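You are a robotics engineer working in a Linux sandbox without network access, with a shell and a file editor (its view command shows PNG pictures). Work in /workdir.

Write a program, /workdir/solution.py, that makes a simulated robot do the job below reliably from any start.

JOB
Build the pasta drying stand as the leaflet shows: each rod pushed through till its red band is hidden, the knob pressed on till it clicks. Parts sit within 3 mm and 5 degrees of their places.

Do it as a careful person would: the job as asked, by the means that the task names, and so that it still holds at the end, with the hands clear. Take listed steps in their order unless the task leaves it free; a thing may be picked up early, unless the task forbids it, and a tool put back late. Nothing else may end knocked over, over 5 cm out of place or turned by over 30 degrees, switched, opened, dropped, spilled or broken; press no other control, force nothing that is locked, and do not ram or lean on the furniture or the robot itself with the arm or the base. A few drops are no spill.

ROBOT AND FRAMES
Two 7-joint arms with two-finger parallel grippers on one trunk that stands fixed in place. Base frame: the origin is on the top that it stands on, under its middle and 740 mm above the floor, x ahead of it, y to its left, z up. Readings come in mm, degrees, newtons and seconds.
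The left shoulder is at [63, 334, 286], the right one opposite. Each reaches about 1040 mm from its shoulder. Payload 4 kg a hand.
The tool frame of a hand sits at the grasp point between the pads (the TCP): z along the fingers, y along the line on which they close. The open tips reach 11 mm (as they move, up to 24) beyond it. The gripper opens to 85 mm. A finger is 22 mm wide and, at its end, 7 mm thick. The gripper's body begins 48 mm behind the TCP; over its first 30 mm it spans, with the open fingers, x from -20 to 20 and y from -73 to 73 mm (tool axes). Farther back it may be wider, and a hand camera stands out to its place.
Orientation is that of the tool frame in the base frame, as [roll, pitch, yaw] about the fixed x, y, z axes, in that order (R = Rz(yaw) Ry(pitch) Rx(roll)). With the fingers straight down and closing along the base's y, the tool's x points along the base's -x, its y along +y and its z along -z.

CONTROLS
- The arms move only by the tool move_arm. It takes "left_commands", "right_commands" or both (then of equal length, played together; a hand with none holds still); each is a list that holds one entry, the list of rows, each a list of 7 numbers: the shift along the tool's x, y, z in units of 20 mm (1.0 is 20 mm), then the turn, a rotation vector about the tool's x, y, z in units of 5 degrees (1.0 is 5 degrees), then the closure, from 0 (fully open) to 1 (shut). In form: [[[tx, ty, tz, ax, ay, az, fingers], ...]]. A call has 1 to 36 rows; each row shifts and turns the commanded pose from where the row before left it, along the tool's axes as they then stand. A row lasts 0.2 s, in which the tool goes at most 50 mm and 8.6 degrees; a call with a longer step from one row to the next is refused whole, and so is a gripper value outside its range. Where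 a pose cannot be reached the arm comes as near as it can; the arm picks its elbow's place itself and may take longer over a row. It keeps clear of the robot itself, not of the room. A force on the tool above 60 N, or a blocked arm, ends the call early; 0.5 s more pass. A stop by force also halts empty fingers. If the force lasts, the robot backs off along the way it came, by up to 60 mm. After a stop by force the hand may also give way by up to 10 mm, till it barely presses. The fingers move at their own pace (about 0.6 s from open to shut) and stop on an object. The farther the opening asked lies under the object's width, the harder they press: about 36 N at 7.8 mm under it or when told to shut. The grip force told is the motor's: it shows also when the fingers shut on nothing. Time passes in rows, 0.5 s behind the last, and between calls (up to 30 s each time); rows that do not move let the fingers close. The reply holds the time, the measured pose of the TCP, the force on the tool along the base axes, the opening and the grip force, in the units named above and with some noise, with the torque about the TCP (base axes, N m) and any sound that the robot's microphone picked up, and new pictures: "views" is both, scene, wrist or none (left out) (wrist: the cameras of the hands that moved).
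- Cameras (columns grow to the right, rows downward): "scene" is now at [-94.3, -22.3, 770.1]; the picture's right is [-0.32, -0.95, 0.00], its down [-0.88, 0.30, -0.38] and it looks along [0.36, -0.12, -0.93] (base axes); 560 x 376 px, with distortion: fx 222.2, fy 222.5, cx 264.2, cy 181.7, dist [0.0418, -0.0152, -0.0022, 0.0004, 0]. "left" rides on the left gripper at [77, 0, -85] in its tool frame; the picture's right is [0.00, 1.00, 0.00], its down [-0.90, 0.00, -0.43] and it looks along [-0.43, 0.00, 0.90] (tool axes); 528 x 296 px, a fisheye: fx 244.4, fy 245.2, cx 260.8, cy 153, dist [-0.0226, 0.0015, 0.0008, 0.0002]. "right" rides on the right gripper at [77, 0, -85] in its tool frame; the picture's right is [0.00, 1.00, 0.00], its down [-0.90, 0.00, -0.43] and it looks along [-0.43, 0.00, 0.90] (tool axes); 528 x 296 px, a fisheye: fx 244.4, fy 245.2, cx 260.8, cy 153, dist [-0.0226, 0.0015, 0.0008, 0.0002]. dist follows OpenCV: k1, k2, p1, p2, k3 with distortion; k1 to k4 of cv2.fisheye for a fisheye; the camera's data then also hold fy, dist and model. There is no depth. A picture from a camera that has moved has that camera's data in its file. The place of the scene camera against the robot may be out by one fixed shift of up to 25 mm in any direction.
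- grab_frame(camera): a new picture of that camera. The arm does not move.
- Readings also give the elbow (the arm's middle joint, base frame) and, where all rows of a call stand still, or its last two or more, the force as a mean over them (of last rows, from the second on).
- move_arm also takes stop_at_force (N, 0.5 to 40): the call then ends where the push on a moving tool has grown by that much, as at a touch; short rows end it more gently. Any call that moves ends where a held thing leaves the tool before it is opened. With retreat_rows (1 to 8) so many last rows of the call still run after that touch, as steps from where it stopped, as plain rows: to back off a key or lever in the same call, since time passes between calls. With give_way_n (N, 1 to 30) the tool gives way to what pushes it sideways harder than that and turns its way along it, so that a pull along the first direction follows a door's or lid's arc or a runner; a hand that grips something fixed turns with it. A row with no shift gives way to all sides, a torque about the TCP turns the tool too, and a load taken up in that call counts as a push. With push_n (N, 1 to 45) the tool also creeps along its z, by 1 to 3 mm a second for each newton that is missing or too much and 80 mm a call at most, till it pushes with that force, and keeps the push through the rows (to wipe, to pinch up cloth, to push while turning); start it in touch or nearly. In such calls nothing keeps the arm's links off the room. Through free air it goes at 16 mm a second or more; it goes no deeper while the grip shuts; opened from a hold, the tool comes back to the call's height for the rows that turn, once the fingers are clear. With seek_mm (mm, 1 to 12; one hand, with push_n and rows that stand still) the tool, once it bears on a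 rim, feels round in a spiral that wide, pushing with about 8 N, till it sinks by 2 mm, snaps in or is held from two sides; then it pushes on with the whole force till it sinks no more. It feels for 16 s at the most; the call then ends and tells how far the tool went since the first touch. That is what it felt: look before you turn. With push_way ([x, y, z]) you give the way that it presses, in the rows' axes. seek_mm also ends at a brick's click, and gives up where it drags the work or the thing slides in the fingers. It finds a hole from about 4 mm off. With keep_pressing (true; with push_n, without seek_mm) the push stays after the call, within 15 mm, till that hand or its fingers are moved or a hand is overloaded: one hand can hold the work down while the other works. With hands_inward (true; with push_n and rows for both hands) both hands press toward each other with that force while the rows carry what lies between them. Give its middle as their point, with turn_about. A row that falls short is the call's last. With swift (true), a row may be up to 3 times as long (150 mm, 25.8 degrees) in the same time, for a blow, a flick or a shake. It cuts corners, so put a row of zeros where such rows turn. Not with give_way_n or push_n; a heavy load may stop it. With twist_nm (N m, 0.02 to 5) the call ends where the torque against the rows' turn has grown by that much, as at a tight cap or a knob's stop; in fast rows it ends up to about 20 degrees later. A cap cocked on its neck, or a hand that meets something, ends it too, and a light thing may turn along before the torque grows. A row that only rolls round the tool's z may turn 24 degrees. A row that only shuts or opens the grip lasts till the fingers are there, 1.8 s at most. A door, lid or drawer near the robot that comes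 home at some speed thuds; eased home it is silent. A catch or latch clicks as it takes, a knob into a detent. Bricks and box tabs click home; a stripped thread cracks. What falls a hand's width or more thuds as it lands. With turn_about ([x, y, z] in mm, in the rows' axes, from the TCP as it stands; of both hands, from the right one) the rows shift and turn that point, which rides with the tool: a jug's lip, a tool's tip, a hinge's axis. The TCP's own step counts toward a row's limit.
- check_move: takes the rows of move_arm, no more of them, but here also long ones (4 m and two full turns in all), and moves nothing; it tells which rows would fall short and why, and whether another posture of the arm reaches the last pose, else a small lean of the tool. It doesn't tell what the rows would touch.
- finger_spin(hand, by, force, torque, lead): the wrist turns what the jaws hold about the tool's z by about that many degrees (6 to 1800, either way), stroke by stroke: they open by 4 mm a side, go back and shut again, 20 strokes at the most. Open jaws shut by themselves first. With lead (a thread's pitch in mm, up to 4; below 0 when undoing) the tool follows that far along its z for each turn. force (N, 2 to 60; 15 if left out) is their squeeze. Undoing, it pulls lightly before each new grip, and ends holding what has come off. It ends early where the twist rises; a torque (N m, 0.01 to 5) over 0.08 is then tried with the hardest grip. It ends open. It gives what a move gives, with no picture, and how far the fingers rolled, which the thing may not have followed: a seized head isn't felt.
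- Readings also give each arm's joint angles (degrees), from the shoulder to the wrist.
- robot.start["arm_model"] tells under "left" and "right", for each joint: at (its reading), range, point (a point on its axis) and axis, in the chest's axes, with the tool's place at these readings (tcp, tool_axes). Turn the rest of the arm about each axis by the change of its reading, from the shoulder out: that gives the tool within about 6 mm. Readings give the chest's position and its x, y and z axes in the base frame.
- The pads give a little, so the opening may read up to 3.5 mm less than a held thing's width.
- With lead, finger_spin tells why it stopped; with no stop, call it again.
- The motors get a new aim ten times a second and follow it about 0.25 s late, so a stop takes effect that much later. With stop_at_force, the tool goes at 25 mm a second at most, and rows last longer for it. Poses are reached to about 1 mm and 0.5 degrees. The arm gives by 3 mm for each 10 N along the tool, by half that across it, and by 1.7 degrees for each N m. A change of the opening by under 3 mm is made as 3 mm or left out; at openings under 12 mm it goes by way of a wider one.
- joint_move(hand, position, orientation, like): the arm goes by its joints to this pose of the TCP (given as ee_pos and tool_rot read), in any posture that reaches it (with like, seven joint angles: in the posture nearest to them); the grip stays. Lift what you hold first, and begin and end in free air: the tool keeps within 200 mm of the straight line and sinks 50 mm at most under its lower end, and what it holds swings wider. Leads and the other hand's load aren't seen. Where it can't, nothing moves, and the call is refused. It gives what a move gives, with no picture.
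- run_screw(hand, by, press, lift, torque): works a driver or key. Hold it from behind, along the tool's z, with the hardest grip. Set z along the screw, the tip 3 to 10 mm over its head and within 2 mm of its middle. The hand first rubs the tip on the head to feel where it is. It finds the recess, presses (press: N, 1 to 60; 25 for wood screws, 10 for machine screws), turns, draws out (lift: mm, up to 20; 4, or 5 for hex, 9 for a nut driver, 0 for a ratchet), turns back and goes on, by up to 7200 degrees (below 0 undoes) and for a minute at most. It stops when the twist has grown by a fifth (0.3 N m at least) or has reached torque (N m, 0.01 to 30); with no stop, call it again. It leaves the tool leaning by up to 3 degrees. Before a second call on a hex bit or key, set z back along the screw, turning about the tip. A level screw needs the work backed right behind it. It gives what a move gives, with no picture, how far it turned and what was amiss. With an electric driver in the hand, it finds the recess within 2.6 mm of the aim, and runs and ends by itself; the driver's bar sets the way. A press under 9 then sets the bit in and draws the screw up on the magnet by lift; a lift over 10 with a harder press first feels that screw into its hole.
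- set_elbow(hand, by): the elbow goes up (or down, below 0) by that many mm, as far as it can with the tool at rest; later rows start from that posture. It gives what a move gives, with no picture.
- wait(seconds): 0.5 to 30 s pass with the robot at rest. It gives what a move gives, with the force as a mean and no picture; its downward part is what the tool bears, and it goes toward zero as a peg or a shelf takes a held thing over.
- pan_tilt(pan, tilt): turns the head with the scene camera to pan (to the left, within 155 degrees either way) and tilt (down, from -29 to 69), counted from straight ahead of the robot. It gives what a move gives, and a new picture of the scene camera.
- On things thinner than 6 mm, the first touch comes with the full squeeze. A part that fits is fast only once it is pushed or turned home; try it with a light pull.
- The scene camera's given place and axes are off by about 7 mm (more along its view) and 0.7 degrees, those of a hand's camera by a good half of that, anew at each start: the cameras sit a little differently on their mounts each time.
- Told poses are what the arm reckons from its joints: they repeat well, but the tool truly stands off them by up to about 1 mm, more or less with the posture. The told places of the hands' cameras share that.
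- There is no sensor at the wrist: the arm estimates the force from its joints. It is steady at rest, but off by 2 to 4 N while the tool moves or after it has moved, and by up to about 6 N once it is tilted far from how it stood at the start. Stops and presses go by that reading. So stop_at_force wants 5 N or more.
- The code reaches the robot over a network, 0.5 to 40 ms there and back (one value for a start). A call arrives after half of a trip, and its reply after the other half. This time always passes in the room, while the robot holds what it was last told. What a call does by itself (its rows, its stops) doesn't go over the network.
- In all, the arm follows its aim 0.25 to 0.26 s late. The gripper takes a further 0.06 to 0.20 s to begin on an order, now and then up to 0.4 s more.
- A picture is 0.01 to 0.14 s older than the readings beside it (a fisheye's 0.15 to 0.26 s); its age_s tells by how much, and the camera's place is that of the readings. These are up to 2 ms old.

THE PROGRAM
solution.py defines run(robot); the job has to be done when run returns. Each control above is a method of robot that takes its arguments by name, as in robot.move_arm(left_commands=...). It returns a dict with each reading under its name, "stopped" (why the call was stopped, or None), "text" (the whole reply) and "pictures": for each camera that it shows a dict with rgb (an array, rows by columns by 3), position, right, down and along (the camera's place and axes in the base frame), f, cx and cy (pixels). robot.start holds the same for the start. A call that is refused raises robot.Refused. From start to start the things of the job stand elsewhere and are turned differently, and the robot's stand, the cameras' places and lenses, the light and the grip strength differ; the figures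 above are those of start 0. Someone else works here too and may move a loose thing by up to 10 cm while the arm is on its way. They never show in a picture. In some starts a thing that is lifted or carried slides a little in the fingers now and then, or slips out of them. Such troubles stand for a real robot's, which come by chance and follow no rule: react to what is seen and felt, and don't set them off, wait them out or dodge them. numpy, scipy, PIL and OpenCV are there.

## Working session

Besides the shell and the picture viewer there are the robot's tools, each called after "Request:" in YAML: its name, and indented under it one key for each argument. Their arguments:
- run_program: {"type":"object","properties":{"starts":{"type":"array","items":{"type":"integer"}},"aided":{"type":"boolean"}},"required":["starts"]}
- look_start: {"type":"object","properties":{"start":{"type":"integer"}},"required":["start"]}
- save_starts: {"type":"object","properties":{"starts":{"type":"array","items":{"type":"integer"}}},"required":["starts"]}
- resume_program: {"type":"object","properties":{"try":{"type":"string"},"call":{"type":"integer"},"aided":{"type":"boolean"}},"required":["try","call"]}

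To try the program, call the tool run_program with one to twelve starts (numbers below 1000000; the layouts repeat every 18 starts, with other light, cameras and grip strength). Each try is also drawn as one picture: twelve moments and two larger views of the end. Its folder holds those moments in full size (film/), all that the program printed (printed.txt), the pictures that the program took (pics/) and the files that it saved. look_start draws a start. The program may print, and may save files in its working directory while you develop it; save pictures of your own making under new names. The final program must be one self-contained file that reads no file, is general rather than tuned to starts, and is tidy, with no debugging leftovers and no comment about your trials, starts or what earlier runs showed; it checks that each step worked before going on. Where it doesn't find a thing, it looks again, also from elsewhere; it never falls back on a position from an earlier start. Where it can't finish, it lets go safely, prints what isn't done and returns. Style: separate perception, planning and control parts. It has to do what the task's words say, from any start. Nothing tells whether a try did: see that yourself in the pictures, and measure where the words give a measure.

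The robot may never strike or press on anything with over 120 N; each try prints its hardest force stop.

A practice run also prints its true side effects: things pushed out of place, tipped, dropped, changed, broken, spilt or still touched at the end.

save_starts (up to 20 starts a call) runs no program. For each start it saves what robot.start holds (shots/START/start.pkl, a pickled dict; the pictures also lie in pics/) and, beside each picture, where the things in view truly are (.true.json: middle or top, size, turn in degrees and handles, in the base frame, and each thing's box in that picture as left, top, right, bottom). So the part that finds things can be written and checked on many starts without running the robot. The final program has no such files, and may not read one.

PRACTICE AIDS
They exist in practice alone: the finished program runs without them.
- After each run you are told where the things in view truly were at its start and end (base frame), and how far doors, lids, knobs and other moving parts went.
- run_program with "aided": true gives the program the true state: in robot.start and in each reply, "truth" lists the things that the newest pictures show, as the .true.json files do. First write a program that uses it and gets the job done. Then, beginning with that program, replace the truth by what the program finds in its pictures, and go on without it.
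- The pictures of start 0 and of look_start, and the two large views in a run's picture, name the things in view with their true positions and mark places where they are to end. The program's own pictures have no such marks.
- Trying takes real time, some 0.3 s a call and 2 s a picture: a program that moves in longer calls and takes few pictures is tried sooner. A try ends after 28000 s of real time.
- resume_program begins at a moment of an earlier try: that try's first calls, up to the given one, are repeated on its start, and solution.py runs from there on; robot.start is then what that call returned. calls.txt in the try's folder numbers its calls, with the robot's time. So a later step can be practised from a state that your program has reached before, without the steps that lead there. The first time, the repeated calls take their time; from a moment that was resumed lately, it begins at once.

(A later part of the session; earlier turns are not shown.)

```bash
cd /workdir && cat src/d_kin.py src/e_space.py src/g_hand.py
```

```text
# =============================================================================
# Planning: kinematics
# =============================================================================

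class Chain:
    """Forward and inverse kinematics of one arm."""

    def __init__(self, start, side):
        model = start["arm_model"][side]
        chest = pose(start["chest position"], np.array(start["chest axes"]).T)
        self.limits = np.array(model["range"], float)
        self.points = apply(chest, model["point"])
        self.axes = unit(np.array(model["axis"]) @ chest[:3, :3].T)
        self.tool = chest @ pose(model["tcp"], np.array(model["tool_axes"]).T)
        upright = self.forward(-np.array(model["at"], float))
        self.tool, self.points, self.axes = upright
        self.tool = frame(self.tool[:3, 3], self.tool[:3, 2], self.tool[:3, 0])
        self.shoulder = np.array([*self.points[0, :2], self.points[1, 2]])
        heights = [*self.points[[1, 3, 5], 2], self.tool[2, 3]]
        self.upper_arm, self.forearm, self.hand = np.diff(heights)
        self.signs = np.sign(self.axes[:, 1] + self.axes[:, 2])

    def forward(self, q):
        """Tool pose, joint points and joint axes; q may be a stack of postures."""
        q = np.asarray(q, float)
        stack = np.radians(q.reshape(-1, 7))
        turns = Rotation.from_rotvec((stack[..., None] * self.axes).reshape(-1, 3))
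        turns = turns.as_matrix().reshape(-1, 7, 3, 3)
        links = np.tile(np.eye(4), (len(stack), 7, 1, 1))
        links[..., :3, :3] = turns
        links[..., :3, 3] = self.points - np.einsum("njab,jb->nja", turns, self.points)
        for j in range(1, 7):
            links[:, j] = links[:, j - 1] @ links[:, j]
        points = np.einsum("njab,jb->nja", links[..., :3, :3], self.points) + links[..., :3, 3]
        axes = np.einsum("njab,jb->nja", links[..., :3, :3], self.axes)
        result = links[:, 6] @ self.tool, points, axes
        return tuple(r[0] for r in result) if q.ndim == 1 else result

    def follow(self, q, target):
        """The posture near q that reaches the target, or None."""
        q = np.array(q, float)
        for _ in range(25):
            tool, points, axes = self.forward(q)
            error = np.r_[(target[:3, 3] - tool[:3, 3]) / 300,
                          np.radians(rotation_vector(target[:3, :3] @ tool[:3, :3].T))]
            if np.linalg.norm(error) < 5e-4:
                return q
            J = np.vstack([np.cross(axes, tool[:3, 3] - points).T / 300, axes.T])
            step = np.degrees(J.T @ np.linalg.solve(J @ J.T + 2e-4 * np.eye(6), error))
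            q += step * min(1.0, 15 / np.abs(step).max())
        return None

    def room(self, q):
        """How far the nearest joint is from its end."""
        return float(np.minimum(q - self.limits[:, 0], self.limits[:, 1] - q).min())

    def postures(self, target):
        """Elbow-up postures that reach the target, the most relaxed first."""
        line = target[:3, 3] - self.hand * target[:3, 2] - self.shoulder
        reach, a, b = np.linalg.norm(line), self.upper_arm, self.forearm
        if not 245 < reach < a + b - 12:
            return
        line = line / reach
        up = unit(Z - line * line[2])
        lift = np.arccos((a * a + reach * reach - b * b) / (2 * a * reach))
        guesses = []
        for swivel in (0, 15, -15, 30, -30, 45, -45):
            upper = np.cos(lift) * line + np.sin(lift) * rotation(line * swivel) @ up
            fore = unit(line * reach - upper * a)
            hinge = unit(np.cross(upper, fore))
            elbow = np.column_stack([np.cross(hinge, upper), hinge, upper])
            wrist = np.column_stack([np.cross(hinge, fore), hinge, fore])
            bend = np.degrees(np.arccos(upper @ fore))
            rest = wrist.T @ target[:3, :3] @ self.tool[:3, :3].T
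            for flips in itertools.product((1, -1), repeat=2):
                q = self.signs * np.r_[zyz(elbow, flips[0]), bend, zyz(rest, flips[1])]
                if self.room(q) > 0 and max(abs(q[2]), abs(q[4])) < 125:
                    cost = (abs(swivel) + 0.25 * (abs(q[2]) + abs(q[4]))
                            + 2 * max(0, 25 - self.room(q)))
                    guesses.append((cost, q))
        for _, guess in sorted(guesses, key=lambda g: g[0]):
            q = self.follow(guess, target)
            if q is not None and self.room(q) > 3:
                yield q


def zyz(matrix, flip):
    """Euler angles about z, y, z; flip is the sign of the middle one."""
    return np.degrees([np.arctan2(flip * matrix[1, 2], flip * matrix[0, 2]),
                       flip * np.arccos(np.clip(matrix[2, 2], -1, 1)),
                       np.arctan2(flip * matrix[2, 1], -flip * matrix[2, 0])])


# =============================================================================
# Planning: clearances and paths
# =============================================================================

CAMERA = frame([77, 0, -85], [-0.43, 0, 0.903], Y)     # in the tool frame
OPEN = 85.0
MAST = [(-10, 0, 0, -10, 0, 40, 60), (-70, 0, 105, 45, 0, 105, 36),
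        (-10, 0, 60, -160, 0, 700, 30), (-160, 0, 750, -120, 0, 760, 95)]


def finger_reach(opening):
    """How far the finger tips stand beyond the TCP."""
    return float(np.interp(opening, [0, 25, 38, 51, 70, 85], [24.3, 23.8, 22.6, 20.8, 16.4, 11]))


def hand_spheres(opening):
    """Rows of x, y, z, radius in the tool frame that cover a hand."""
    half, tip = opening / 2, finger_reach(opening)
    finger = [(x, half + 3.5, tip - back, 4) for x in (-7, 0, 7) for back in (4, 12)]
    finger += [(x, half + 8, tip - 26, 8) for x in (-4, 4)]
    finger += [(0, half + 12, tip - 44, 13), (0, 30 + 0.55 * half, -56, 19)]
    spheres = finger + [(x, -y, z, r) for x, y, z, r in finger]
    spheres += [(0, 0, -70, 24), (0, 22, -88, 30), (0, -22, -88, 30), (0, 0, -115, 42)]
    spheres += [(0, 0, z, 47) for z in (-160, -205, -255, -305)]
    spheres += [(84, y, -100, 22) for y in (-10, 10)] + [(55, 0, -120, 24)]
    return np.array(spheres, float)


def spheres_along(capsules, spacing=1.0):
    """Rows of x, y, z, radius that fill these capsules."""
    rows = []
    for capsule in np.asarray(capsules, float).reshape(-1, 7):
        start, end, radius = capsule[:3], capsule[3:6], capsule[6]
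        count = 1 + int(np.ceil(np.linalg.norm(end - start) / (spacing * radius + 8)))
        rows += [(*point, radius) for point in np.linspace(start, end, count)]
    return np.array(rows).reshape(-1, 4)


def limb_spheres(chain, postures):
    """Tool poses, and spheres that cover upper arm and forearm, for a stack of postures."""
    tools, points, _ = chain.forward(postures)
    shoulder, elbow, wrist = points[:, 1, None], points[:, 3, None], points[:, 5, None]
    share = np.linspace(0.2, 1, 6)[None, :, None]
    centres = np.concatenate([shoulder + share * (elbow - shoulder),
                              elbow + share * (wrist - elbow)], axis=1)
    return tools, centres, np.repeat([56.0, 48.0], 6)


class Space:
    """What one arm has to keep clear of."""

    def __init__(self, chain, capsules, ground, opening, load=()):
        self.chain = chain
        self.capsules = np.array([*MAST, *capsules], float)
        self.column = np.array([[*chain.shoulder[:2], 0, *chain.shoulder, 56]])
        self.ground = ground
        self.carried = np.vstack([hand_spheres(opening), spheres_along(load)])

    def gaps(self, centres, radii, capsules):
        apart = segment_distances(centres, capsules[:, :3], capsules[:, 3:6]) - capsules[:, 6]
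        return apart.min(-1) - radii

    def room_gaps(self, centres, radii):
        return np.minimum(self.gaps(centres, radii, self.capsules), self.ground.gaps(centres, radii))

    def carried_at(self, tools):
        tools = np.reshape(tools, (-1, 4, 4))
        return self.carried[:, :3] @ tools[:, :3, :3].transpose(0, 2, 1) + tools[:, None, :3, 3]

    def apart(self, tools):
        """The least clearance of the hand from the capsules alone."""
        return self.gaps(self.carried_at(tools), self.carried[:, 3], self.capsules[len(MAST):]).min()

    def hand_gap(self, tools, table=True):
        """Clearance of the hand and its load at each tool pose."""
        centres, radii = self.carried_at(tools), self.carried[:, 3]
        gaps = np.minimum(self.room_gaps(centres, radii), self.gaps(centres, radii, self.column))
        height = centres[..., 2] - radii
        return np.minimum(gaps, height if table else np.where(radii > 10, height, np.inf)).min(1)

    def limb_gap(self, postures):
        _, centres, radii = limb_spheres(self.chain, np.reshape(postures, (-1, 7)))
        return np.minimum(self.room_gaps(centres, radii), centres[..., 2] - radii).min(1)

    def gap(self, postures):
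        postures = np.reshape(postures, (-1, 7))
        return np.minimum(self.hand_gap(self.chain.forward(postures)[0]), self.limb_gap(postures))

    def track(self, q, targets):
        """The postures along straight moves through the targets, or None."""
        postures, here = [], self.chain.forward(q)[0]
        for target in targets:
            far, turn = separation(here, target)
            steps = 1 + int(max(far / 40, turn / 10))
            for step in range(1, steps + 1):
                q = self.chain.follow(q, between(here, target, step / steps))
                if q is None or self.chain.room(q) < 1.5:
                    return None
                postures.append(q)
            here = target
        return np.array(postures)

    def can_follow(self, q, targets):
        postures = self.track(q, targets)
        return postures is not None and self.limb_gap(postures).min() > 8

    def posture_for(self, targets, near):
        """A posture at the first target, like the given one, that can go on through the others."""
        ranked = enumerate(itertools.islice(self.chain.postures(targets[0]), 7))
        ranked = sorted(ranked, key=lambda item: 10 * item[0] + joint_distance(item[1], near))
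        return next((q for _, q in ranked if self.can_follow(q, targets)), None)

    def path(self, start, goal):
        """Postures that lead from start to goal on straight lines of the joints, or None."""
        ends = np.array([start, goal])
        end_gaps = self.gap(ends)
        end_tools = self.chain.forward(ends)[0]

        def free(a, b, margin):
            line = np.linspace(a, b, 2 + int(np.abs(a - b).max() / 2.5))
            tools = self.chain.forward(line)[0]
            needed = np.full(len(line), margin)
            for tool, gap in zip(end_tools, end_gaps):
                away = np.linalg.norm(tools[:, :3, 3] - tool[:3, 3], axis=1)
                needed = np.minimum(needed, gap - 4 + 0.15 * away)
            return bool(np.all(self.gap(line) > needed))

        if free(start, goal, 30.0):
            return [start, goal]
        nodes = [start, goal, *self.stations(start, goal)]
        for margin in (30.0, 12.0):
            route = shortest_route(np.array(nodes), lambda a, b: free(a, b, margin))
            if route:
                return route
        return None

    def stations(self, start, goal):
        """Postures in free air that a path may lead through."""
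        stations = []
        for q in (start, goal):
            tool = self.chain.forward(q)[0]
            outward = unit((tool[:3, 3] - self.chain.shoulder) * [1, 1, 0])
            for offset in (90 * Z, 200 * Z, 330 * Z, -110 * tool[:3, 2], 120 * outward + 60 * Z,
                           120 * outward + 220 * Z, 110 * (Z - tool[:3, 2])):
                stations.append(self.chain.follow(q, shifted(tool, offset)))
        inward = -np.sign(self.chain.shoulder[1])
        for azimuth, reach, height in itertools.product((-35, 0, 35), (330, 520), (200, 430)):
            ahead = heading(inward * azimuth)
            place = self.chain.shoulder * [1, 1, 0] + reach * ahead + height * Z
            q = next(self.chain.postures(frame(place, -Z, ahead)), None)
            if q is not None:
                stations += [np.r_[q[:6], roll] for roll in np.linspace(start[6], goal[6], 3)]
        return [q for q in stations
                if q is not None and self.chain.room(q) > 2 and self.gap(q)[0] > 12]


def joint_distance(a, b):
    return np.linalg.norm((a - b) * [1, 1, 0.7, 1, 0.5, 0.7, 0.5], axis=-1)


def shortest_route(nodes, free):
    """The shortest chain of free edges from node 0 to node 1; edges are checked as needed."""
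    lengths = joint_distance(nodes[:, None], nodes[None]) + 8
    checked = set()
    for _ in range(400):
        distances, previous = csgraph.dijkstra(lengths, indices=0, return_predecessors=True)
        if not np.isfinite(distances[1]):
            return None
        route = [1]
        while route[0] != 0:
            route.insert(0, previous[route[0]])
        for a, b in itertools.pairwise(route):
            if (a, b) not in checked:
                checked.add((a, b))
                if not free(nodes[a], nodes[b]):
                    lengths[a, b] = lengths[b, a] = np.inf
                    break
        else:
            return [nodes[i] for i in route]
    return None


def camera_pose(eye, target, side):
    """The tool pose whose camera looks from eye at target; side points to the picture's top."""
    along = unit(np.subtract(target, eye))
    return frame(eye, along, np.cross(along, side)) @ inverse(CAMERA)


# =============================================================================
# Control: one arm
# =============================================================================

class Hand:
    """One arm with its gripper and camera."""

    def __init__(self, rig, side):
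        self.rig, self.side = rig, side
        self.chain = Chain(rig.reading, side)
        self.aim = self.pose                # the pose that the arm was last told
        self.closure = 0.0
        self.camera = Camera(side)
        self.part = None                    # the part that it carries
        self.origin = None                  # the tool pose at which it took that part
        self.steadying = False              # whether it holds the stand

    def read(self, name):
        return np.array(self.rig.reading[f"{self.side}_{name}"], float)

    @property
    def pose(self):
        axes = Rotation.from_euler("xyz", self.read("tool_rot"), degrees=True).as_matrix()
        return pose(self.read("ee_pos"), axes)

    @property
    def joints(self):
        return self.read("joint angles")

    @property
    def opening(self):
        return float(self.read("gripper_width"))

    @property
    def force(self):
        return self.read("ft_force")

    @property
    def busy(self):
        return bool(self.part or self.steadying)

    def holds(self, part):
        return -5.0 < self.opening - part.width < 2.5

    def picture(self):
        picture = self.rig.robot.grab_frame(camera=self.side)["pictures"][self.side]
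        screens = [spheres_along(MAST)]
        screens += [hand.spheres(-95 if hand is self else -np.inf) for hand in self.rig.hands]
        tools = {hand.side: hand.pose for hand in self.rig.hands}
        return View(picture, self.camera, tools, np.vstack(screens))

    def column(self):
        """Spheres that cover the arm's fixed base."""
        return spheres_along([[*self.chain.shoulder[:2], 30, *self.chain.shoulder, 54]], 0.6)

    def spheres(self, behind=-np.inf):
        """Spheres that cover the arm, and the hand as far back along the tool as given."""
        hand = hand_spheres(self.opening)
        hand = hand[hand[:, 2] > behind]
        _, centres, radii = limb_spheres(self.chain, self.joints[None])
        return np.vstack([np.column_stack([apply(self.pose, hand[:, :3]), hand[:, 3]]),
                          np.column_stack([centres[0], radii]), self.column()])

    def play(self, poses, rest=0, **options):
        """Goes through the poses, one a row.  Returns why it stopped early, or None."""
        poses = [*poses, *[poses[-1] if len(poses) else self.aim] * rest]
        start = self.aim
        for first in range(0, len(poses), 36):
            batch = [self.aim, *poses[first:first + 36]]
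            steps = [inverse(a) @ b for a, b in itertools.pairwise(batch)]
            rows = [[*(step[:3, 3] / 20).tolist(), *(rotation_vector(step[:3, :3]) / 5).tolist(),
                     self.closure] for step in steps]
            reply = self.rig.call("move_arm", **{f"{self.side}_commands": [rows]}, **options)
            self.aim = batch[-1]
            far, turn = separation(self.aim, self.pose)
            if reply["stopped"] or far > 14 or turn > 6:
                debug("  stop", self.side, reply["stopped"], far, turn, self.force, self.opening, reply["time"])
                self.aim = self.pose
                return reply["stopped"] or "it fell short"
        if separation(start, self.aim)[0] > 30 and np.linalg.norm(self.force) < 5:
            self.aim = between(self.aim, self.pose, 0.25)
        return None

    def slide(self, *targets, speed=150.0, rest=0, **options):
        """Straight moves of the tool; speed is in mm a second."""
        poses, here = [], self.aim
        for target in targets:
            far, turn = separation(here, target)
            count = 1 + int(max(far / (0.2 * speed), turn / min(8.0, 0.08 * speed)))
            poses += [between(here, target, (i + 1) / count) for i in range(count)]
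            here = target
        return self.play(poses, rest, **options)

    def set_opening(self, opening, rest=3):
        """Without rows of rest, the fingers move along with the next move."""
        self.closure = float(np.clip(1 - opening / OPEN, 0, 1))
        self.play([], rest)

    def squeeze(self, part):
        self.set_opening(part.width - 11 if part.width > 20 else 0, 4)

    def swing(self, target, q):
        """Goes by the joints to the target and the posture q, in shorter stages where refused."""
        stride = 80.0
        for _ in range(30):
            share = min(1.0, stride / (np.abs(q - self.joints).max() + 1e-6))
            stage = self.joints + share * (q - self.joints)
            tool = target if share == 1 else self.chain.forward(stage)[0]
            angles = Rotation.from_matrix(tool[:3, :3]).as_euler("xyz", degrees=True)
            try:
                stopped = self.rig.call("joint_move", hand=self.side, position=tool[:3, 3].tolist(),
                                        orientation=angles.tolist(), like=stage.tolist())["stopped"]
            except self.rig.robot.Refused:
                debug("  refused", self.side, stage.round(), stride)
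                stride = min(stride, np.abs(q - self.joints).max()) / 2.5
                if stride < 4:
                    break
                continue
            debug("  swing", self.side, stage.round(), stopped)
            self.aim = self.pose if stopped else tool
            if stopped or share == 1:
                return stopped
        return "it found no way"

    def travel(self, space, route, targets, rest=0):
        """Follows a route of postures to the first target, ready to slide through the others."""
        poses, here, stopped = [], self.joints, None
        for station in route[1:]:
            end = targets[0] if station is route[-1] else self.chain.forward(station)[0]
            leg = self.rows_along(here, station, poses[-1] if poses else self.aim, end)
            if space.can_follow(here, leg):
                poses, here = poses + leg, space.track(here, leg)[-1]
            else:
                stopped = stopped or self.play(poses) or self.swing(end, station)
                poses, here = [], self.joints
        stopped = stopped or self.play(poses, rest)
        if not stopped and (self.chain.room(self.joints) < 4 or not space.can_follow(self.joints, targets)):
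            stopped = self.swing(targets[0], route[-1]) or self.play([], rest)
        if stopped:
            raise Trouble(f"the {self.side} arm was stopped on its way ({stopped})")

    def rows_along(self, q0, q1, begin, end):
        """Tool poses, a row apart, along a straight line of the joints; eased at both ends."""
        share = np.linspace(0, 1, 41)
        tools = self.chain.forward(q0 + share[:, None] * (q1 - q0))[0]
        costs = [max(far / 44, turn / 7.6) for far, turn in map(separation, tools, tools[1:])]
        progress = np.r_[0, np.cumsum(costs)]
        count = int(np.ceil(progress[-1])) + 1
        sizes = np.ones(count)
        sizes[[0, -1]] = 0.5
        marks = np.interp(np.cumsum(sizes) / sizes.sum() * progress[-1], progress, share)
        marks[-1] = 1.0
        first, last = inverse(tools[0]) @ begin, inverse(tools[-1]) @ end
        tools = self.chain.forward(q0 + marks[:, None] * (q1 - q0))[0]
        return [tool @ between(first, last, mark) for tool, mark in zip(tools, marks)]


class Rig:
    """The robot: its two hands, its latest readings and what it has heard."""

    def __init__(self, robot):
        self.robot, self.reading = robot, robot.start
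        self.clicks = 0
        self.hands = self.left, self.right = Hand(self, "left"), Hand(self, "right")

    def call(self, control, **arguments):
        self.reading = getattr(self.robot, control)(**arguments)
        self.clicks += "click" in self.reading["text"].lower()
        debug_reply(self.reading)
        return self.reading

    def other(self, hand):
        return self.right if hand is self.left else self.left
```

```bash
cd /workdir && cat src/f_plan.py
```

```text
# =============================================================================
# Planning: what is known
# =============================================================================

HOVER = 90.0            # how far back from a grip the hand takes its last look
LIFT = 65.0             # how far a part is lifted before it is carried off
SWEEP = 140.0           # radius that the feet need when the stand is turned
CANOPY = 235.0          # radius within which the stand's rods hinder an upright hand
HOLD_OPENING = 58.0     # of the hand that comes to steady the post

HALF_TURN = pose(axes=rotation(180 * Z))
UPPER_ON_LOWER = pose(axes=rotation(90 * Z))
POST_ON_LOWER = pose(Bar.HEIGHT * Z)
KNOB_ON_POST = pose((Post.LENGTH + Knob.DEPTH) * Z)


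class World:
    """What is known of the table and the parts."""

    def __init__(self, hands):
        self.hands = hands
        self.ground = Ground()
        self.loose = []         # parts that lie about or are being carried
        self.built = []         # parts of the stand, in the leaflet's order
        self.site = None        # where the stand is built
        self.tried = []         # tool poses of the grips tried in the present step

    def all_of(self, kind):
        return [part for part in self.loose + self.built if isinstance(part, kind)]

    def the(self, kind):
        if not self.all_of(kind):
            raise Trouble(f"the {kind.name} cannot be found")
        return self.all_of(kind)[0]

    def add(self, part):
        """Notes that a part now belongs to the stand."""
        self.loose.remove(part)
        self.built.append(part)

    def move_stand(self, member, place):
        motion = place @ inverse(member.pose)
        for part in self.built:
            part.pose = motion @ part.pose

    def settle_stand(self):
        """Notes that the stand, with no hand on it, is upright and has its parts in place."""
        post = self.the(Post)
        lower = frame(post.pose[:3, 3] * [1, 1, 0], Z, post.pose[:3, 0])
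        upright = lower @ POST_ON_LOWER
        places = [lower, lower @ UPPER_ON_LOWER, upright, *(upright @ hole for hole in Post.holes),
                  upright @ KNOB_ON_POST]
        for part, place in zip(self.built, places):
            part.pose = place
        post.filled = min(len(self.built) - 3, len(Post.holes))

    def capsules(self, without=()):
        """Capsules that cover the parts which no hand carries."""
        return np.vstack([np.zeros((0, 7))] + [part.capsules_at(part.pose) for part in self.loose + self.built
                                               if not part.carrier and part not in without])

    def space(self, hand, opening=None, without=(), alone=False):
        """The space of a hand; alone leaves out the other arm, which can be moved away."""
        other = next(other for other in self.hands if other is not hand)
        spheres = other.column() if alone and not other.busy else other.spheres()
        capsules = [self.capsules(without), np.hstack([spheres[:, :3], spheres])]
        if other.part:
            capsules.append(other.part.capsules_at(other.pose @ other.part.pose))
        load = hand.part.capsules_at(hand.part.pose) if hand.part and hand.part not in without else ()
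        return Space(hand.chain, np.vstack(capsules), self.ground,
                     hand.opening if opening is None else opening, load)

    def room_map(self, without=()):
        """How far each cell of the table is from anything."""
        return np.minimum(self.ground.to_border, Raster.distance(Raster.under(self.capsules(without))))


# =============================================================================
# Planning: grips
# =============================================================================

def backed(tool, distance):
    return tool @ pose(-distance * Z)


def picking(tool):
    """The tool's poses before, at and after a grip."""
    return backed(tool, HOVER), tool, shifted(tool, LIFT * Z)


def placing(tool):
    """The tool's poses before, at and after setting a part down."""
    return shifted(tool, LIFT * Z), tool, backed(tool, 60)


class Grip:
    """A way to take hold of a part that lies on the table."""

    def __init__(self, part, point, along, lean, roll, depths, openings, cost):
        """The fingers close across along, the camera's side; they lean toward it and roll round it.

        depths are the least and the best length of finger beyond the point.
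        """
        tool = frame(point, -Z, along)
        tool = turned(tool, roll * tool[:3, 0], point) @ pose(axes=rotation(-lean * Y))
        corners = [(x, side * (opening / 2 + rim), finger_reach(opening))
                   for x in (-8, 8) for side in (-1, 1) for rim in (0, 6)
                   for opening in (part.width, max(openings))]
        tool = backed(tool, finger_reach(part.width) - depths[1])
        rise = max(0.0, (apply(tool, corners)[:, 2].min() - 1.3) / tool[2, 2])
        self.possible = depths[1] - rise >= depths[0]
        self.hold = inverse(backed(tool, rise)) @ part.pose     # the part in the tool frame
        self.part, self.openings, self.cost = part, openings, cost + 0.5 * rise
        self.opening = self.posture = None

    @property
    def tool(self):
        return self.tool_for(self.part.pose)

    def tool_for(self, place):
        return place @ inverse(self.hold)


def bar_grips(bar, offsets):
    """offsets maps the distance from the bar's middle, on the camera's side, to a cost."""
    for (offset, cost), way, lean in itertools.product(offsets.items(), (1, -1), (0, 12, -12, 24, -24)):
        along = way * bar.pose[:3, 0]
        yield Grip(bar, bar.centre + offset * along, along, lean, 0, (6, 11), (74, 66, 60),
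                   cost + 0.6 * abs(lean))


def post_grips(post, ways=(1,)):
    """The camera is on the side of the holes for way 1, and of the tenon for way -1."""
    for height, way, lean, roll in itertools.product((135, 115, 155), ways, (0, 12, -12, 24),
                                                     (0, 12, -12, 24, -24)):
        yield Grip(post, apply(post.pose, height * Z), way * post.pose[:3, 2], lean, roll, (10, 19),
                   (62, 54, 48), 0.15 * abs(height - 135) + 0.3 * abs(lean) + 0.4 * abs(roll))


def rod_grips(rod, offsets):
    """offsets maps the distance from the rod's middle, on the camera's side, to a cost."""
    for (offset, cost), way, lean in itertools.product(offsets.items(), (1, -1), (0, 12, -12, 24)):
        along = way * rod.pose[:3, 2]
        yield Grip(rod, rod.centre + offset * along, along, lean, 0, (3.5, 13), (36, 29, 23),
                   cost + 0.8 * abs(lean))


def knob_grips(knob, turns):
    """turns are the angles between the camera's side and the knob's top."""
    top = knob.pose[:3, 2]
    for turn, lean, roll in itertools.product(turns, (20, 10, 0, 28, -12, -22), (0, 12, -12, 22, -22)):
        way = 1 if abs(turn) < 90 else -1
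        yield Grip(knob, knob.centre, heading(azimuth_of(top) + turn), way * lean, roll, (8, 14),
                   (60, 52, 44), 0.3 * abs(lean - 15) + 0.6 * abs(roll) + 0.05 * abs(turn))


def assembly_grips(part):
    """The grips with which a part can be put into the stand."""
    if isinstance(part, Bar):
        return bar_grips(part, {-44: 0, -62: 5, 44: 30 if isinstance(part, UpperBar) else 2})
    if isinstance(part, Rod):
        return rod_grips(part, {128: 0, 115: 6})
    return post_grips(part) if isinstance(part, Post) else knob_grips(part, (0, 180))


def carrying_grips(part):
    """The grips with which a part can be moved about the table."""
    if isinstance(part, Bar):
        return bar_grips(part, {-44: 0, 44: 2, -70: 6, 70: 8})
    if isinstance(part, Rod):
        return rod_grips(part, {-45: 0, 45: 3, 85: 6, -85: 6, 125: 9})
    return post_grips(part, (1, -1)) if isinstance(part, Post) else knob_grips(part, (0, 180, 40, -40, 140, -140))


def fingers_fit(world, hand, grip, tool, without):
    """The widest of a grip's openings with which the hand can come to the tool pose, or None."""
    tools = [backed(tool, back) for back in (0, 12, 30, 55)]
    for margin in (5.0, 1.5):
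        for opening in grip.openings:
            space = world.space(hand, opening, without, alone=True)
            if space.hand_gap(tools, table=False).min() > margin:
                return opening
    return None


def reach_for(world, hand, grip):
    """Whether this hand can take the grip; if so, its opening and posture are noted."""
    tool = grip.tool
    grip.opening = fingers_fit(world, hand, grip, tool, [grip.part])
    space = world.space(hand, OPEN, [grip.part], alone=True)
    if grip.opening is None or space.hand_gap([backed(tool, HOVER), shifted(tool, LIFT * Z)]).min() < 8:
        return False
    grip.posture = space.posture_for(picking(tool), hand.joints)
    return grip.posture is not None


def reach_down(world, hand, grip, place):
    """Whether the hand can set its part down at this place."""
    tool = grip.tool_for(place)
    if next(hand.chain.postures(tool), None) is None:
        return False
    touched = [grip.part] + [part for part in world.built if isinstance(part, Post)]
    space = world.space(hand, without=[grip.part], alone=True)
    if fingers_fit(world, hand, grip, tool, touched) is None:
        return False
    posture = space.posture_for(placing(tool), grip.posture)
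    return posture is not None and hand.chain.room(posture) > 7


def plan_carry(world, hands, grips, places=(None,)):
    """The cheapest hand, grip and place for a part, or None; the best places come first."""
    options = []
    for hand, grip in itertools.product(hands, list(grips)):
        first = next(hand.chain.postures(grip.tool), None) if grip.possible else None
        if first is not None:
            strain = (0.04 * abs(first[6]) + 0.3 * max(0, 25 - hand.chain.room(first))
                      + 0.1 * max(0, 45 - abs(first[3])))
            tried = sum(far < 25 and turn < 18 for far, turn in
                        (separation(grip.tool, tool) for tool in world.tried))
            options.append((grip.cost + strain + 8 * tried, hand, grip))
    for _, hand, grip in sorted(options, key=lambda option: option[0])[:70]:
        if reach_for(world, hand, grip):
            for place in places:
                if place is None or reach_down(world, hand, grip, place):
                    return hand, grip, place
    return None


# =============================================================================
# Planning: places
# =============================================================================

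def choose_site(world):
    """The middle of the stand: within reach of both arms, with as little to clear away as can be."""
    left, right = (np.linalg.norm(Raster.places - hand.chain.shoulder[:2], axis=-1)
                   for hand in world.hands)
    ahead = Raster.places[..., 0]
    cost = 0.08 * np.abs(left - 1.45 * right) + 0.06 * np.abs(ahead - 310)
    cost += 2.0 * np.maximum(SWEEP + 12 - world.ground.to_border, 0)
    cost += 30.0 * np.maximum(SWEEP - world.ground.to_border, 0)
    cost += 3.0 * (np.maximum(left - 600, 0) + np.maximum(350 - left, 0) + np.maximum(right - 480, 0)
                   + np.maximum(260 - right, 0) + np.maximum(240 - ahead, 0))
    for part in world.loose:
        gap = Raster.distance(Raster.under(part.capsules_at(part.pose)))
        if isinstance(part, (Rod, Knob)):
            cost += 30 * (gap < keep_off(part) + 3)
        elif isinstance(part, UpperBar):
            cost += 0.4 * np.maximum(100 - gap, 0)
    return np.r_[Raster.places[np.unravel_index(cost.argmin(), cost.shape)], 0.0]


def keep_off(part):
    """How far from the stand's middle a waiting part has to lie."""
    return CANOPY - Knob.RADIUS if isinstance(part, Knob) else SWEEP + 4


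def gap_to_site(world, part):
    capsules = part.capsules_at(part.pose)
    return (segment_distances(world.site, capsules[:, :3], capsules[:, 3:6]) - capsules[:, 6]).min()


def footprint_room(room, part, places):
    """How much room a part would have at each of these poses."""
    spheres = spheres_along(part.capsules, 0.4)
    places = np.asarray(places)
    centres = spheres[:, :3] @ places[:, :3, :3].transpose(0, 2, 1) + places[:, None, :3, 3]
    return (Raster.at(room, centres) - spheres[:, 3]).min(1)


def lower_bar_places(world, bar):
    """Poses of the lower bar at the site that suit the post's hand and leave room for the upper bar."""
    best = azimuth_of(world.site - world.hands[0].chain.shoulder) + 32
    places = np.array([frame(world.site, Z, heading(best + turn + half))
                       for turn in (0, -10, 10, -20, 20, -30) for half in (0, 180)])
    upper = world.the(UpperBar)
    fits = ((footprint_room(world.room_map([bar]), bar, places) > 6)
            & (footprint_room(world.room_map([bar, upper]), bar, places @ UPPER_ON_LOWER) > 3))
    return list(places[fits])


def assembly_places(world, part):
    """The poses in the stand that a part may take."""
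    if isinstance(part, LowerBar):
        return lower_bar_places(world, part)
    if isinstance(part, Knob):
        seat = world.the(Post).pose @ KNOB_ON_POST
        return [seat @ pose(axes=rotation(turn * Z)) for turn in range(0, 360, 15)]
    seat = world.the(LowerBar).pose @ (UPPER_ON_LOWER if isinstance(part, UpperBar) else POST_ON_LOWER)
    return [seat, seat @ HALF_TURN]


def plan_assembly(world, parts):
    """Hand, grip and place for putting one of these like parts into the stand, or None."""
    grips = [grip for part in parts for grip in assembly_grips(part)]
    if isinstance(parts[0], Rod):
        return plan_carry(world, world.hands[1:], grips)
    return plan_carry(world, world.hands, grips, assembly_places(world, parts[0]))


def lying_flat(part):
    """The part's pose when it lies on the bare table at the origin, turned as it is now."""
    if isinstance(part, Bar):
        return frame((0, 0, 0), Z, part.pose[:3, 0])
    axis = part.pose[:3, 2]
    if abs(axis[2]) > 0.8:
        return frame(Knob.DEPTH * Z, Z, part.pose[:3, 0])
    flat = frame((0, 0, 0), axis * [1, 1, 0], part.pose[:3, 0])
    return shifted(flat, part.width / 2 * Z - apply(flat, part.middle))


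def spare_places(world, part):
    """Free places on the table, off the stand's site, where a part can wait; the best first."""
    from_site = np.linalg.norm(Raster.places - world.site[:2], axis=-1) - keep_off(part) + 6
    room = np.minimum(world.room_map([part]), from_site)
    cells = Raster.places[::4, ::4][room[::4, ::4] > part.width / 2 + 10]
    turns = np.arange(-180, 180, 45 if isinstance(part, Knob) else 10)
    places = np.tile([pose(axes=rotation(turn * Z)) @ lying_flat(part) for turn in turns], (len(cells), 1, 1))
    places[:, :2, 3] += np.repeat(cells, len(turns), axis=0)
    clear = footprint_room(room, part, places)
    middles = np.repeat(cells, len(turns), axis=0)
    hands = world.hands[1:] if isinstance(part, Rod) else world.hands
    reach = np.min([np.abs(np.linalg.norm(middles - hand.chain.shoulder[:2], axis=1) - 370)
                    for hand in hands], axis=0)
    cost = (0.03 * np.linalg.norm(middles - part.centre[:2], axis=1) + 0.03 * np.abs(np.tile(turns, len(cells)))
            + np.maximum(28 - clear, 0) + 0.15 * np.maximum(reach - 130, 0)
            + 0.3 * np.maximum(170 - middles[:, 0], 0)
            + 0.4 * np.maximum(70 - Raster.at(Raster.distance(~world.ground.top), middles), 0))
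    chosen = []
    for place in places[clear > 9][np.argsort(cost[clear > 9])[:4000]]:
        if all(far > 45 or turn > 35 for far, turn in (separation(place, other) for other in chosen)):
            chosen.append(place)
            yield place


def handy(world, part, place):
    """Whether the part could be taken from this place once the stand is up."""
    lying, part.pose = part.pose, place
    grips = [grip for grip in assembly_grips(part) if grip.cost < 12
             and (isinstance(part, Bar) or np.linalg.norm((grip.tool[:3, 3] - world.site)[:2]) > CANOPY)]
    places = assembly_places(world, part) if isinstance(part, Post) and len(world.built) == 2 else (None,)
    plan = plan_carry(world, world.hands[1:] if isinstance(part, Rod) else world.hands, grips, places)
    part.pose = lying
    return plan is not None


def plan_aside(world, part):
    """Hand, grip and place for moving a part to where it is handy, or None."""
    places = (place for place in itertools.islice(spare_places(world, part), 80) if handy(world, part, place))
    for _ in range(5):
        plan = plan_carry(world, world.hands, carrying_grips(part), list(itertools.islice(places, 4)))
        if plan:
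            return plan
    return None


# =============================================================================
# Planning: viewpoints
# =============================================================================

# Survey views as eye, target and azimuth of the picture's top, for the left and the right hand.
SURVEY = ([((270, 130, 450), (220, 130, 0), -172), ((300, 290, 380), (260, 300, 0), -90),
           ((400, 230, 360), (270, 210, 0), 0)],
          [((270, -570, 450), (230, -570, 0), -178), ((330, -280, 380), (260, -230, 0), -90),
           ((400, -430, 360), (260, -430, 0), 0)])


def viewpoints(target, azimuths, elevations, distances):
    """Tool poses whose camera looks at the target, the likeliest first."""
    for distance, elevation, azimuth, roll in itertools.product(distances, elevations, azimuths,
                                                                (0, 180, 90, -90)):
        way = np.cos(np.radians(elevation)) * heading(azimuth) + np.sin(np.radians(elevation)) * Z
        yield camera_pose(target + distance * way, target, rotation(roll * way) @ -heading(azimuth))


def viewpoints_like(eye, target, azimuth):
    """The tool pose for a survey view, and others that can stand in for it."""
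    for rise, shift, turn in itertools.product((0, 80, 160), (0 * X, 90 * X, 90 * Y, -90 * Y), (0, 90, -90)):
        yield camera_pose(eye + rise * Z + shift, target, heading(azimuth + turn))


def choose_viewpoint(world, hand, tools, keenness):
    """A free one of these tool poses, or None; keenness weighs their order against the arm's way."""
    space = world.space(hand, alone=True)
    tools = np.array(list(tools)).reshape(-1, 4, 4)
    options = []
    for rank, tool in enumerate(tools[space.hand_gap(tools) > 22]):
        if options and keenness * rank > min(cost for cost, _ in options):
            break
        q = next(hand.chain.postures(tool), None)
        if q is not None and space.limb_gap(q)[0] > 22:
            options.append((joint_distance(q, hand.joints) + 4 * max(0, 20 - hand.chain.room(q))
                            + keenness * rank, tool))
    return min(options, key=lambda option: option[0])[1] if options else None


def parking_poses(hand):
    """Tool poses in which a hand is out of the other one's way."""
    for azimuth, reach, height in itertools.product((22, 45), (400, 500), (260, 400)):
        way = heading(azimuth * np.sign(hand.chain.shoulder[1]))
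        yield frame(hand.chain.shoulder * [1, 1, 0] + reach * way + height * Z, -Z, way)


# =============================================================================
# Planning: threading the rods
# =============================================================================

def entry_azimuth(world):
    """The side of the stand from which the right hand pushes the rods in."""
    return azimuth_of(world.hands[1].chain.shoulder - world.site) + 75


def entry_side(seat, azimuth):
    """Of the two ways along a hole, the one nearer to this azimuth."""
    return seat[:3, 2] * np.sign(seat[:3, 2] @ heading(azimuth))


def post_holds(post, hole, exit_azimuth):
    """Tool poses that steady the post above a hole, with the camera on that hole; the best first."""
    options = []
    for aside, tilt, rise, back in itertools.product((45, 36, -45, -36, 27), (40, 46),
                                                     (45, 36, 27, 18), (6, 12)):
        if hole[2, 3] + rise < Post.LENGTH + 1:
            way = np.cos(np.radians(tilt)) * heading(exit_azimuth + aside) + np.sin(np.radians(tilt)) * Z
            tool = backed(frame(apply(post.pose, hole[:3, 3] + rise * Z), -way, -Z), back)
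            options.append((45 - abs(aside) + 12 * (aside < 0) + tilt - 0.4 * rise + 0.7 * back, tool))
    return [tool for _, tool in sorted(options, key=lambda option: option[0])]


def choose_hold(world, hand, hole, turn):
    """Tool poses for taking the post and turning the stand, such that the rod's way stays free."""
    post = world.the(Post)
    seat = post.pose @ hole
    outward = entry_side(seat, entry_azimuth(world) - turn)
    way = np.r_[seat[:3, 3] + 330 * outward, seat[:3, 3] - 155 * outward, Rod.RADIUS]
    stand = np.vstack([way, *(part.capsules_at(part.pose) for part in world.built if part is not post)])
    free = world.space(hand, HOLD_OPENING, without=world.built)
    for tool in post_holds(post, hole, azimuth_of(-outward)):
        gaps = [Space(hand.chain, stand, world.ground, opening).hand_gap([tool, backed(tool, 25)]).min()
                for opening in (post.width, HOLD_OPENING)]
        path = [backed(tool, 55), tool, *(turned(tool, share * turn * Z, seat[:3, 3]) for share in (0.5, 1))]
        if (min(gaps) > 3.5 and free.hand_gap(path).min() > 25
                and free.posture_for(path, hand.joints) is not None):
            return path
    raise Trouble("the left hand finds no hold on the post")


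def threaded(centre, outward, hold):
    """The tool pose, above a rod that is held like this, which has it at the centre, pointing outward."""
    in_hand = frame(hold[:3, 3], hold[:3, 2] * np.sign(hold[0, 2]), -Z)
    return frame(centre, outward, Z) @ inverse(in_hand)
```

```bash
cd /workdir && sed -n 1,290p src/h_job.py
```

```text
# =============================================================================
# Control: moving and looking
# =============================================================================

KIT = {LowerBar: 1, UpperBar: 1, Post: 1, Rod: 9, Knob: 1}


class Observer:
    """Moves the hands through free air and keeps track of the parts."""

    def __init__(self, robot):
        self.rig = Rig(robot)
        self.hands = self.left, self.right = self.rig.hands
        self.world = World(self.hands)

    def route(self, hand, tools):
        """The hand's space, and its route to the first tool pose or None."""
        space = self.world.space(hand)
        others = Space(hand.chain, [np.r_[s[:3], s] for s in self.rig.other(hand).spheres()],
                       self.world.ground, OPEN)
        posture = space.posture_for(tools, hand.joints)
        if posture is None or (not self.rig.other(hand).busy and others.apart(tools) < 20):
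            return space, None
        return space, space.path(hand.joints, posture)

    def go(self, hand, *tools, rest=0):
        """Takes a hand through free air to the first pose, ready to slide through the others."""
        space, route = self.route(hand, tools)
        if (route is None or len(route) > 3) and not self.rig.other(hand).busy:
            self.park(self.rig.other(hand))
            space, route = self.route(hand, tools)
        if route is None:
            raise Trouble(f"the {hand.side} arm has no free path to {tools[0][:3, 3].round()}")
        hand.travel(space, route, tools, rest)

    def park(self, hand):
        """Takes an empty hand out of the other one's way."""
        for tool in parking_poses(hand):
            if np.linalg.norm(hand.pose[:3, 3] - tool[:3, 3]) < 60:
                return
            space, route = self.route(hand, [tool])
            if route and space.hand_gap(tool)[0] > 30:
                hand.travel(space, route, [tool])
                return

    def look(self, hand, tools, keenness=2.0):
        """A picture from the handiest of these tool poses, or None if none can be reached."""
        tool = choose_viewpoint(self.world, hand, tools, keenness)
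        if tool is None:
            return None
        self.go(hand, tool, rest=2)
        return hand.picture()

    def look_from_two_sides(self, hand, point, elevations, distances):
        """Pictures of a point, about a right angle apart, by the hand that helps this one."""
        views, azimuths = [], azimuth_of(hand.pose[:3, 2]) + np.arange(-120, 121, 15)
        for _ in range(2):
            view = self.look(self.rig.other(hand), viewpoints(point, azimuths, elevations, distances), 1.0)
            if view is None:
                break
            views.append(view)
            debug(" view", view.eye - point)
            azimuths = azimuths[np.abs(np.abs(wrap(azimuths - azimuth_of(view.eye - point))) - 90) < 40]
        if not views:
            raise Trouble(f"the other hand cannot get a look at the {hand.part.name}")
        return views

    def overview(self):
        """Pictures of the whole table."""
        views = []
        for hand, places in zip(self.hands, SURVEY):
            hand.set_opening(OPEN, 0)
            views += [self.look(hand, viewpoints_like(*place), 150.0) for place in places]
        return [view for view in views if view]

    def closer_views(self):
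        """Yields pairs of nearer pictures, strip by strip of the table."""
        for y in (-150, -420, 120, -690, 390):
            hand = self.left if y > 0 else self.right
            views = [self.look(hand, viewpoints_like((x + 90, y + aside, 330), (x, y, 0), azimuth), 60.0)
                     for x, aside, azimuth in ((110, 60, 180), (370, -60, 0))]
            yield [view for view in views if view]

    def missing(self):
        return [kind for kind, count in KIT.items() if len(self.world.all_of(kind)) < count]

    def note_loose_parts(self, views):
        world = self.world
        wanted = {kind: count - sum(type(part) is kind for part in world.built) for kind, count in KIT.items()}
        found = find_parts(views, world.ground, [kind for kind in KIT if wanted[kind]])
        found.sort(key=lambda part: -part.rating)
        world.loose = [part for kind in KIT for part in [p for p in found if type(p) is kind][:wanted[kind]]]
        debug("found", [(p.name[:5], *p.centre.round().astype(int).tolist(), round(float(p.rating), 2)) for p in world.loose])

    def find_loose_parts(self, views):
        """Notes the parts in these views, and adds more views while some are missing."""
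        self.note_loose_parts(views)
        closer = self.closer_views()
        while self.missing() and (more := next(closer, None)) is not None:
            views += more
            self.note_loose_parts(views)

    def survey(self):
        """The first look: at the table, the cameras' mounts and the parts."""
        world, views = self.world, self.overview()
        calibrate(views)
        ground = Ground(views)
        ground.find_fixtures(views, [])
        world.ground = ground
        self.find_loose_parts(views)
        ground.find_fixtures(views, world.loose)

    def search(self):
        """Looks for all parts anew."""
        world = self.world
        if len(world.built) == 1:
            world.loose.append(world.built.pop())
        views = self.overview()
        if world.built:
            self.measure_feet(best_views(views, world.site, 4), 10.0)
        self.find_loose_parts(views)

    def measure_feet(self, views, reach):
        """Measures where the crossed foot bars are; the rest of the stand is taken to follow."""
        world = self.world
        feet = Feet(world.the(LowerBar).pose)
        fit = Fit({feet: FLAT}, views, reach, among=world.built[2:])
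        debug("feet", d6(inverse(world.the(LowerBar).pose) @ feet.pose), sup(fit, feet))
        if fit.share(feet) > 0.4:
            world.move_stand(world.the(LowerBar), feet.pose)


# =============================================================================
# Control: taking and setting down
# =============================================================================

class Handler(Observer):
    """Takes loose parts and sets them down."""

    def check_place(self, part, view):
        """Measures a loose part anew, where it is thought to lie."""
        seen = copy.copy(part)
        fit = Fit({seen: resting_slack(part) * [1, 1, 0.25, 0.3, 0.3, 1]}, [view], 9.0)
        debug("check", part.name, seen.centre - part.centre, sup(fit, seen))
        if not recognised(fit, seen):
            raise Trouble(f"the {part.name} is not where it was")
        part.pose = seen.pose

    def take(self, hand, grip):
        """Picks a part up."""
        part = grip.part
        debug("take", part.name, hand.side, part.centre.round(), grip.cost, grip.opening, self.rig.reading["time"])
        self.world.tried.append(grip.tool)
        hand.set_opening(OPEN, 0)
        self.go(hand, *picking(grip.tool), rest=2)
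        self.check_place(part, hand.picture())
        tool = hand.origin = grip.tool
        hand.set_opening(grip.opening, 0)
        hand.slide(backed(tool, 14 + part.width), speed=80, rest=1)
        if hand.slide(tool, speed=25, stop_at_force=8):
            hand.slide(backed(tool, HOVER))
            raise Trouble(f"the fingers met something at the {part.name}")
        hand.squeeze(part)
        if not hand.holds(part):
            debug("  opening", hand.opening)
            hand.set_opening(grip.opening)
            hand.slide(backed(tool, HOVER))
            raise Trouble(f"the fingers missed the {part.name}")
        part.pose, part.carrier, hand.part = grip.hold, hand.side, part
        if hand.slide(shifted(tool, 12 * Z), speed=40) or hand.slide(shifted(tool, LIFT * Z), speed=100, rest=2):
            raise Trouble(f"the {part.name} did not come along")
        self.check_hold(hand)

    def check_hold(self, hand):
        """Measures how a part lies in the hand that carries it.  Returns the picture."""
        part, view = hand.part, hand.picture()
        seen = copy.copy(part)
        fit = Fit({seen: held_slack(part)}, [view], 6.0)
        debug(" hold", d6(seen.pose @ inverse(part.pose)), sup(fit, seen), hand.opening)
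        if not (hand.holds(part) and recognised(fit, seen)):
            raise Trouble(f"the {part.name} has slipped")
        part.pose = seen.pose
        return view

    def let_go(self, hand, opening, retreat=60.0):
        part, tool = hand.part, hand.pose
        hand.set_opening(opening, 3)
        if part:
            part.pose, part.carrier = tool @ part.pose, None
        hand.part, hand.steadying = None, False
        hand.slide(backed(hand.aim, retreat), speed=100, rest=2)

    def lower_onto_table(self, hand, tool, opening):
        hand.slide(shifted(tool, 12 * Z), speed=80)
        hand.slide(shifted(tool, -1 * Z), speed=12, stop_at_force=7)
        self.let_go(hand, opening, HOVER)

    def set_down(self, hand, grip, place):
        """Lays the carried part on the table and measures where it lies."""
        part = hand.part
        self.go(hand, *placing(place @ inverse(part.pose)), rest=2)
        self.check_hold(hand)
        tool = place @ inverse(part.pose)
        self.lower_onto_table(hand, tool, fingers_fit(self.world, hand, grip, tool, [part]) or min(grip.openings))
        part.pose = place
        self.check_place(part, hand.picture())

    def put_aside(self, part):
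        plan = plan_aside(self.world, part)
        if plan is None:
            raise Trouble(f"there is no way to move the {part.name}")
        debug("aside", part.name, apply(plan[2], part.middle))
        self.take(*plan[:2])
        self.set_down(*plan)

    def put_back(self, hand):
        """Returns the carried part to where it was taken."""
        self.go(hand, *placing(hand.origin))
        hand.slide(shifted(hand.origin, 30 * Z), speed=25, stop_at_force=7)
        hand.slide(hand.origin, speed=20, stop_at_force=7)
        self.let_go(hand, hand.part.width + 12, HOVER)

    def note_losses(self):
        for hand in self.hands:
            hand.play([], 3 if hand.part else 0)
            if hand.part and not hand.holds(hand.part):
                debug("LOST", hand.part.name, hand.pose[:3, 3])
                self.world.loose.remove(hand.part)
                hand.part = None

    def free_hands(self):
        """Lets go of everything, carefully."""
        for _ in range(3):
            self.note_losses()
            try:
                for hand in self.hands:
                    if hand.part:
                        self.put_back(hand)
            except Trouble as trouble:
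                print(f"While putting a part back: {trouble}.")
        if self.left.steadying:
            self.release_post()

    def release_post(self):
        self.let_go(self.left, HOLD_OPENING, 55)
        self.world.settle_stand()

    def pick_for_stand(self, kind):
        """Takes a part of this kind, after moving it if it lies badly.  Returns the plan."""
        world = self.world
        parts = [part for part in world.loose if isinstance(part, kind)]
        if not parts:
            raise Trouble(f"a {kind.name} is missing")
        plan = plan_assembly(world, parts)
        if plan is None:
            self.put_aside(parts[len(world.tried) % len(parts)])
            plan = plan_assembly(world, parts)
        if plan is None:
            raise Trouble(f"no hand can take the {kind.name} to the stand")
        self.take(*plan[:2])
        return plan


# =============================================================================
# Control: the steps of the job
# =============================================================================

class Builder(Handler):
    """Each step adds one part to the stand, or raises Trouble."""

    def clear_site(self):
        world = self.world
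        for part in world.loose:
            if isinstance(part, (Rod, Knob)) and gap_to_site(world, part) < keep_off(part) - 8:
                self.put_aside(part)

    def lay_lower_bar(self):
        world = self.world
        bar = world.the(LowerBar)
        if world.site is None:
            world.site = choose_site(world)
            debug("site", world.site)
        self.clear_site()
        if not lower_bar_places(world, bar):
            self.put_aside(world.the(UpperBar))
        self.set_down(*self.pick_for_stand(LowerBar))
        world.add(bar)
```

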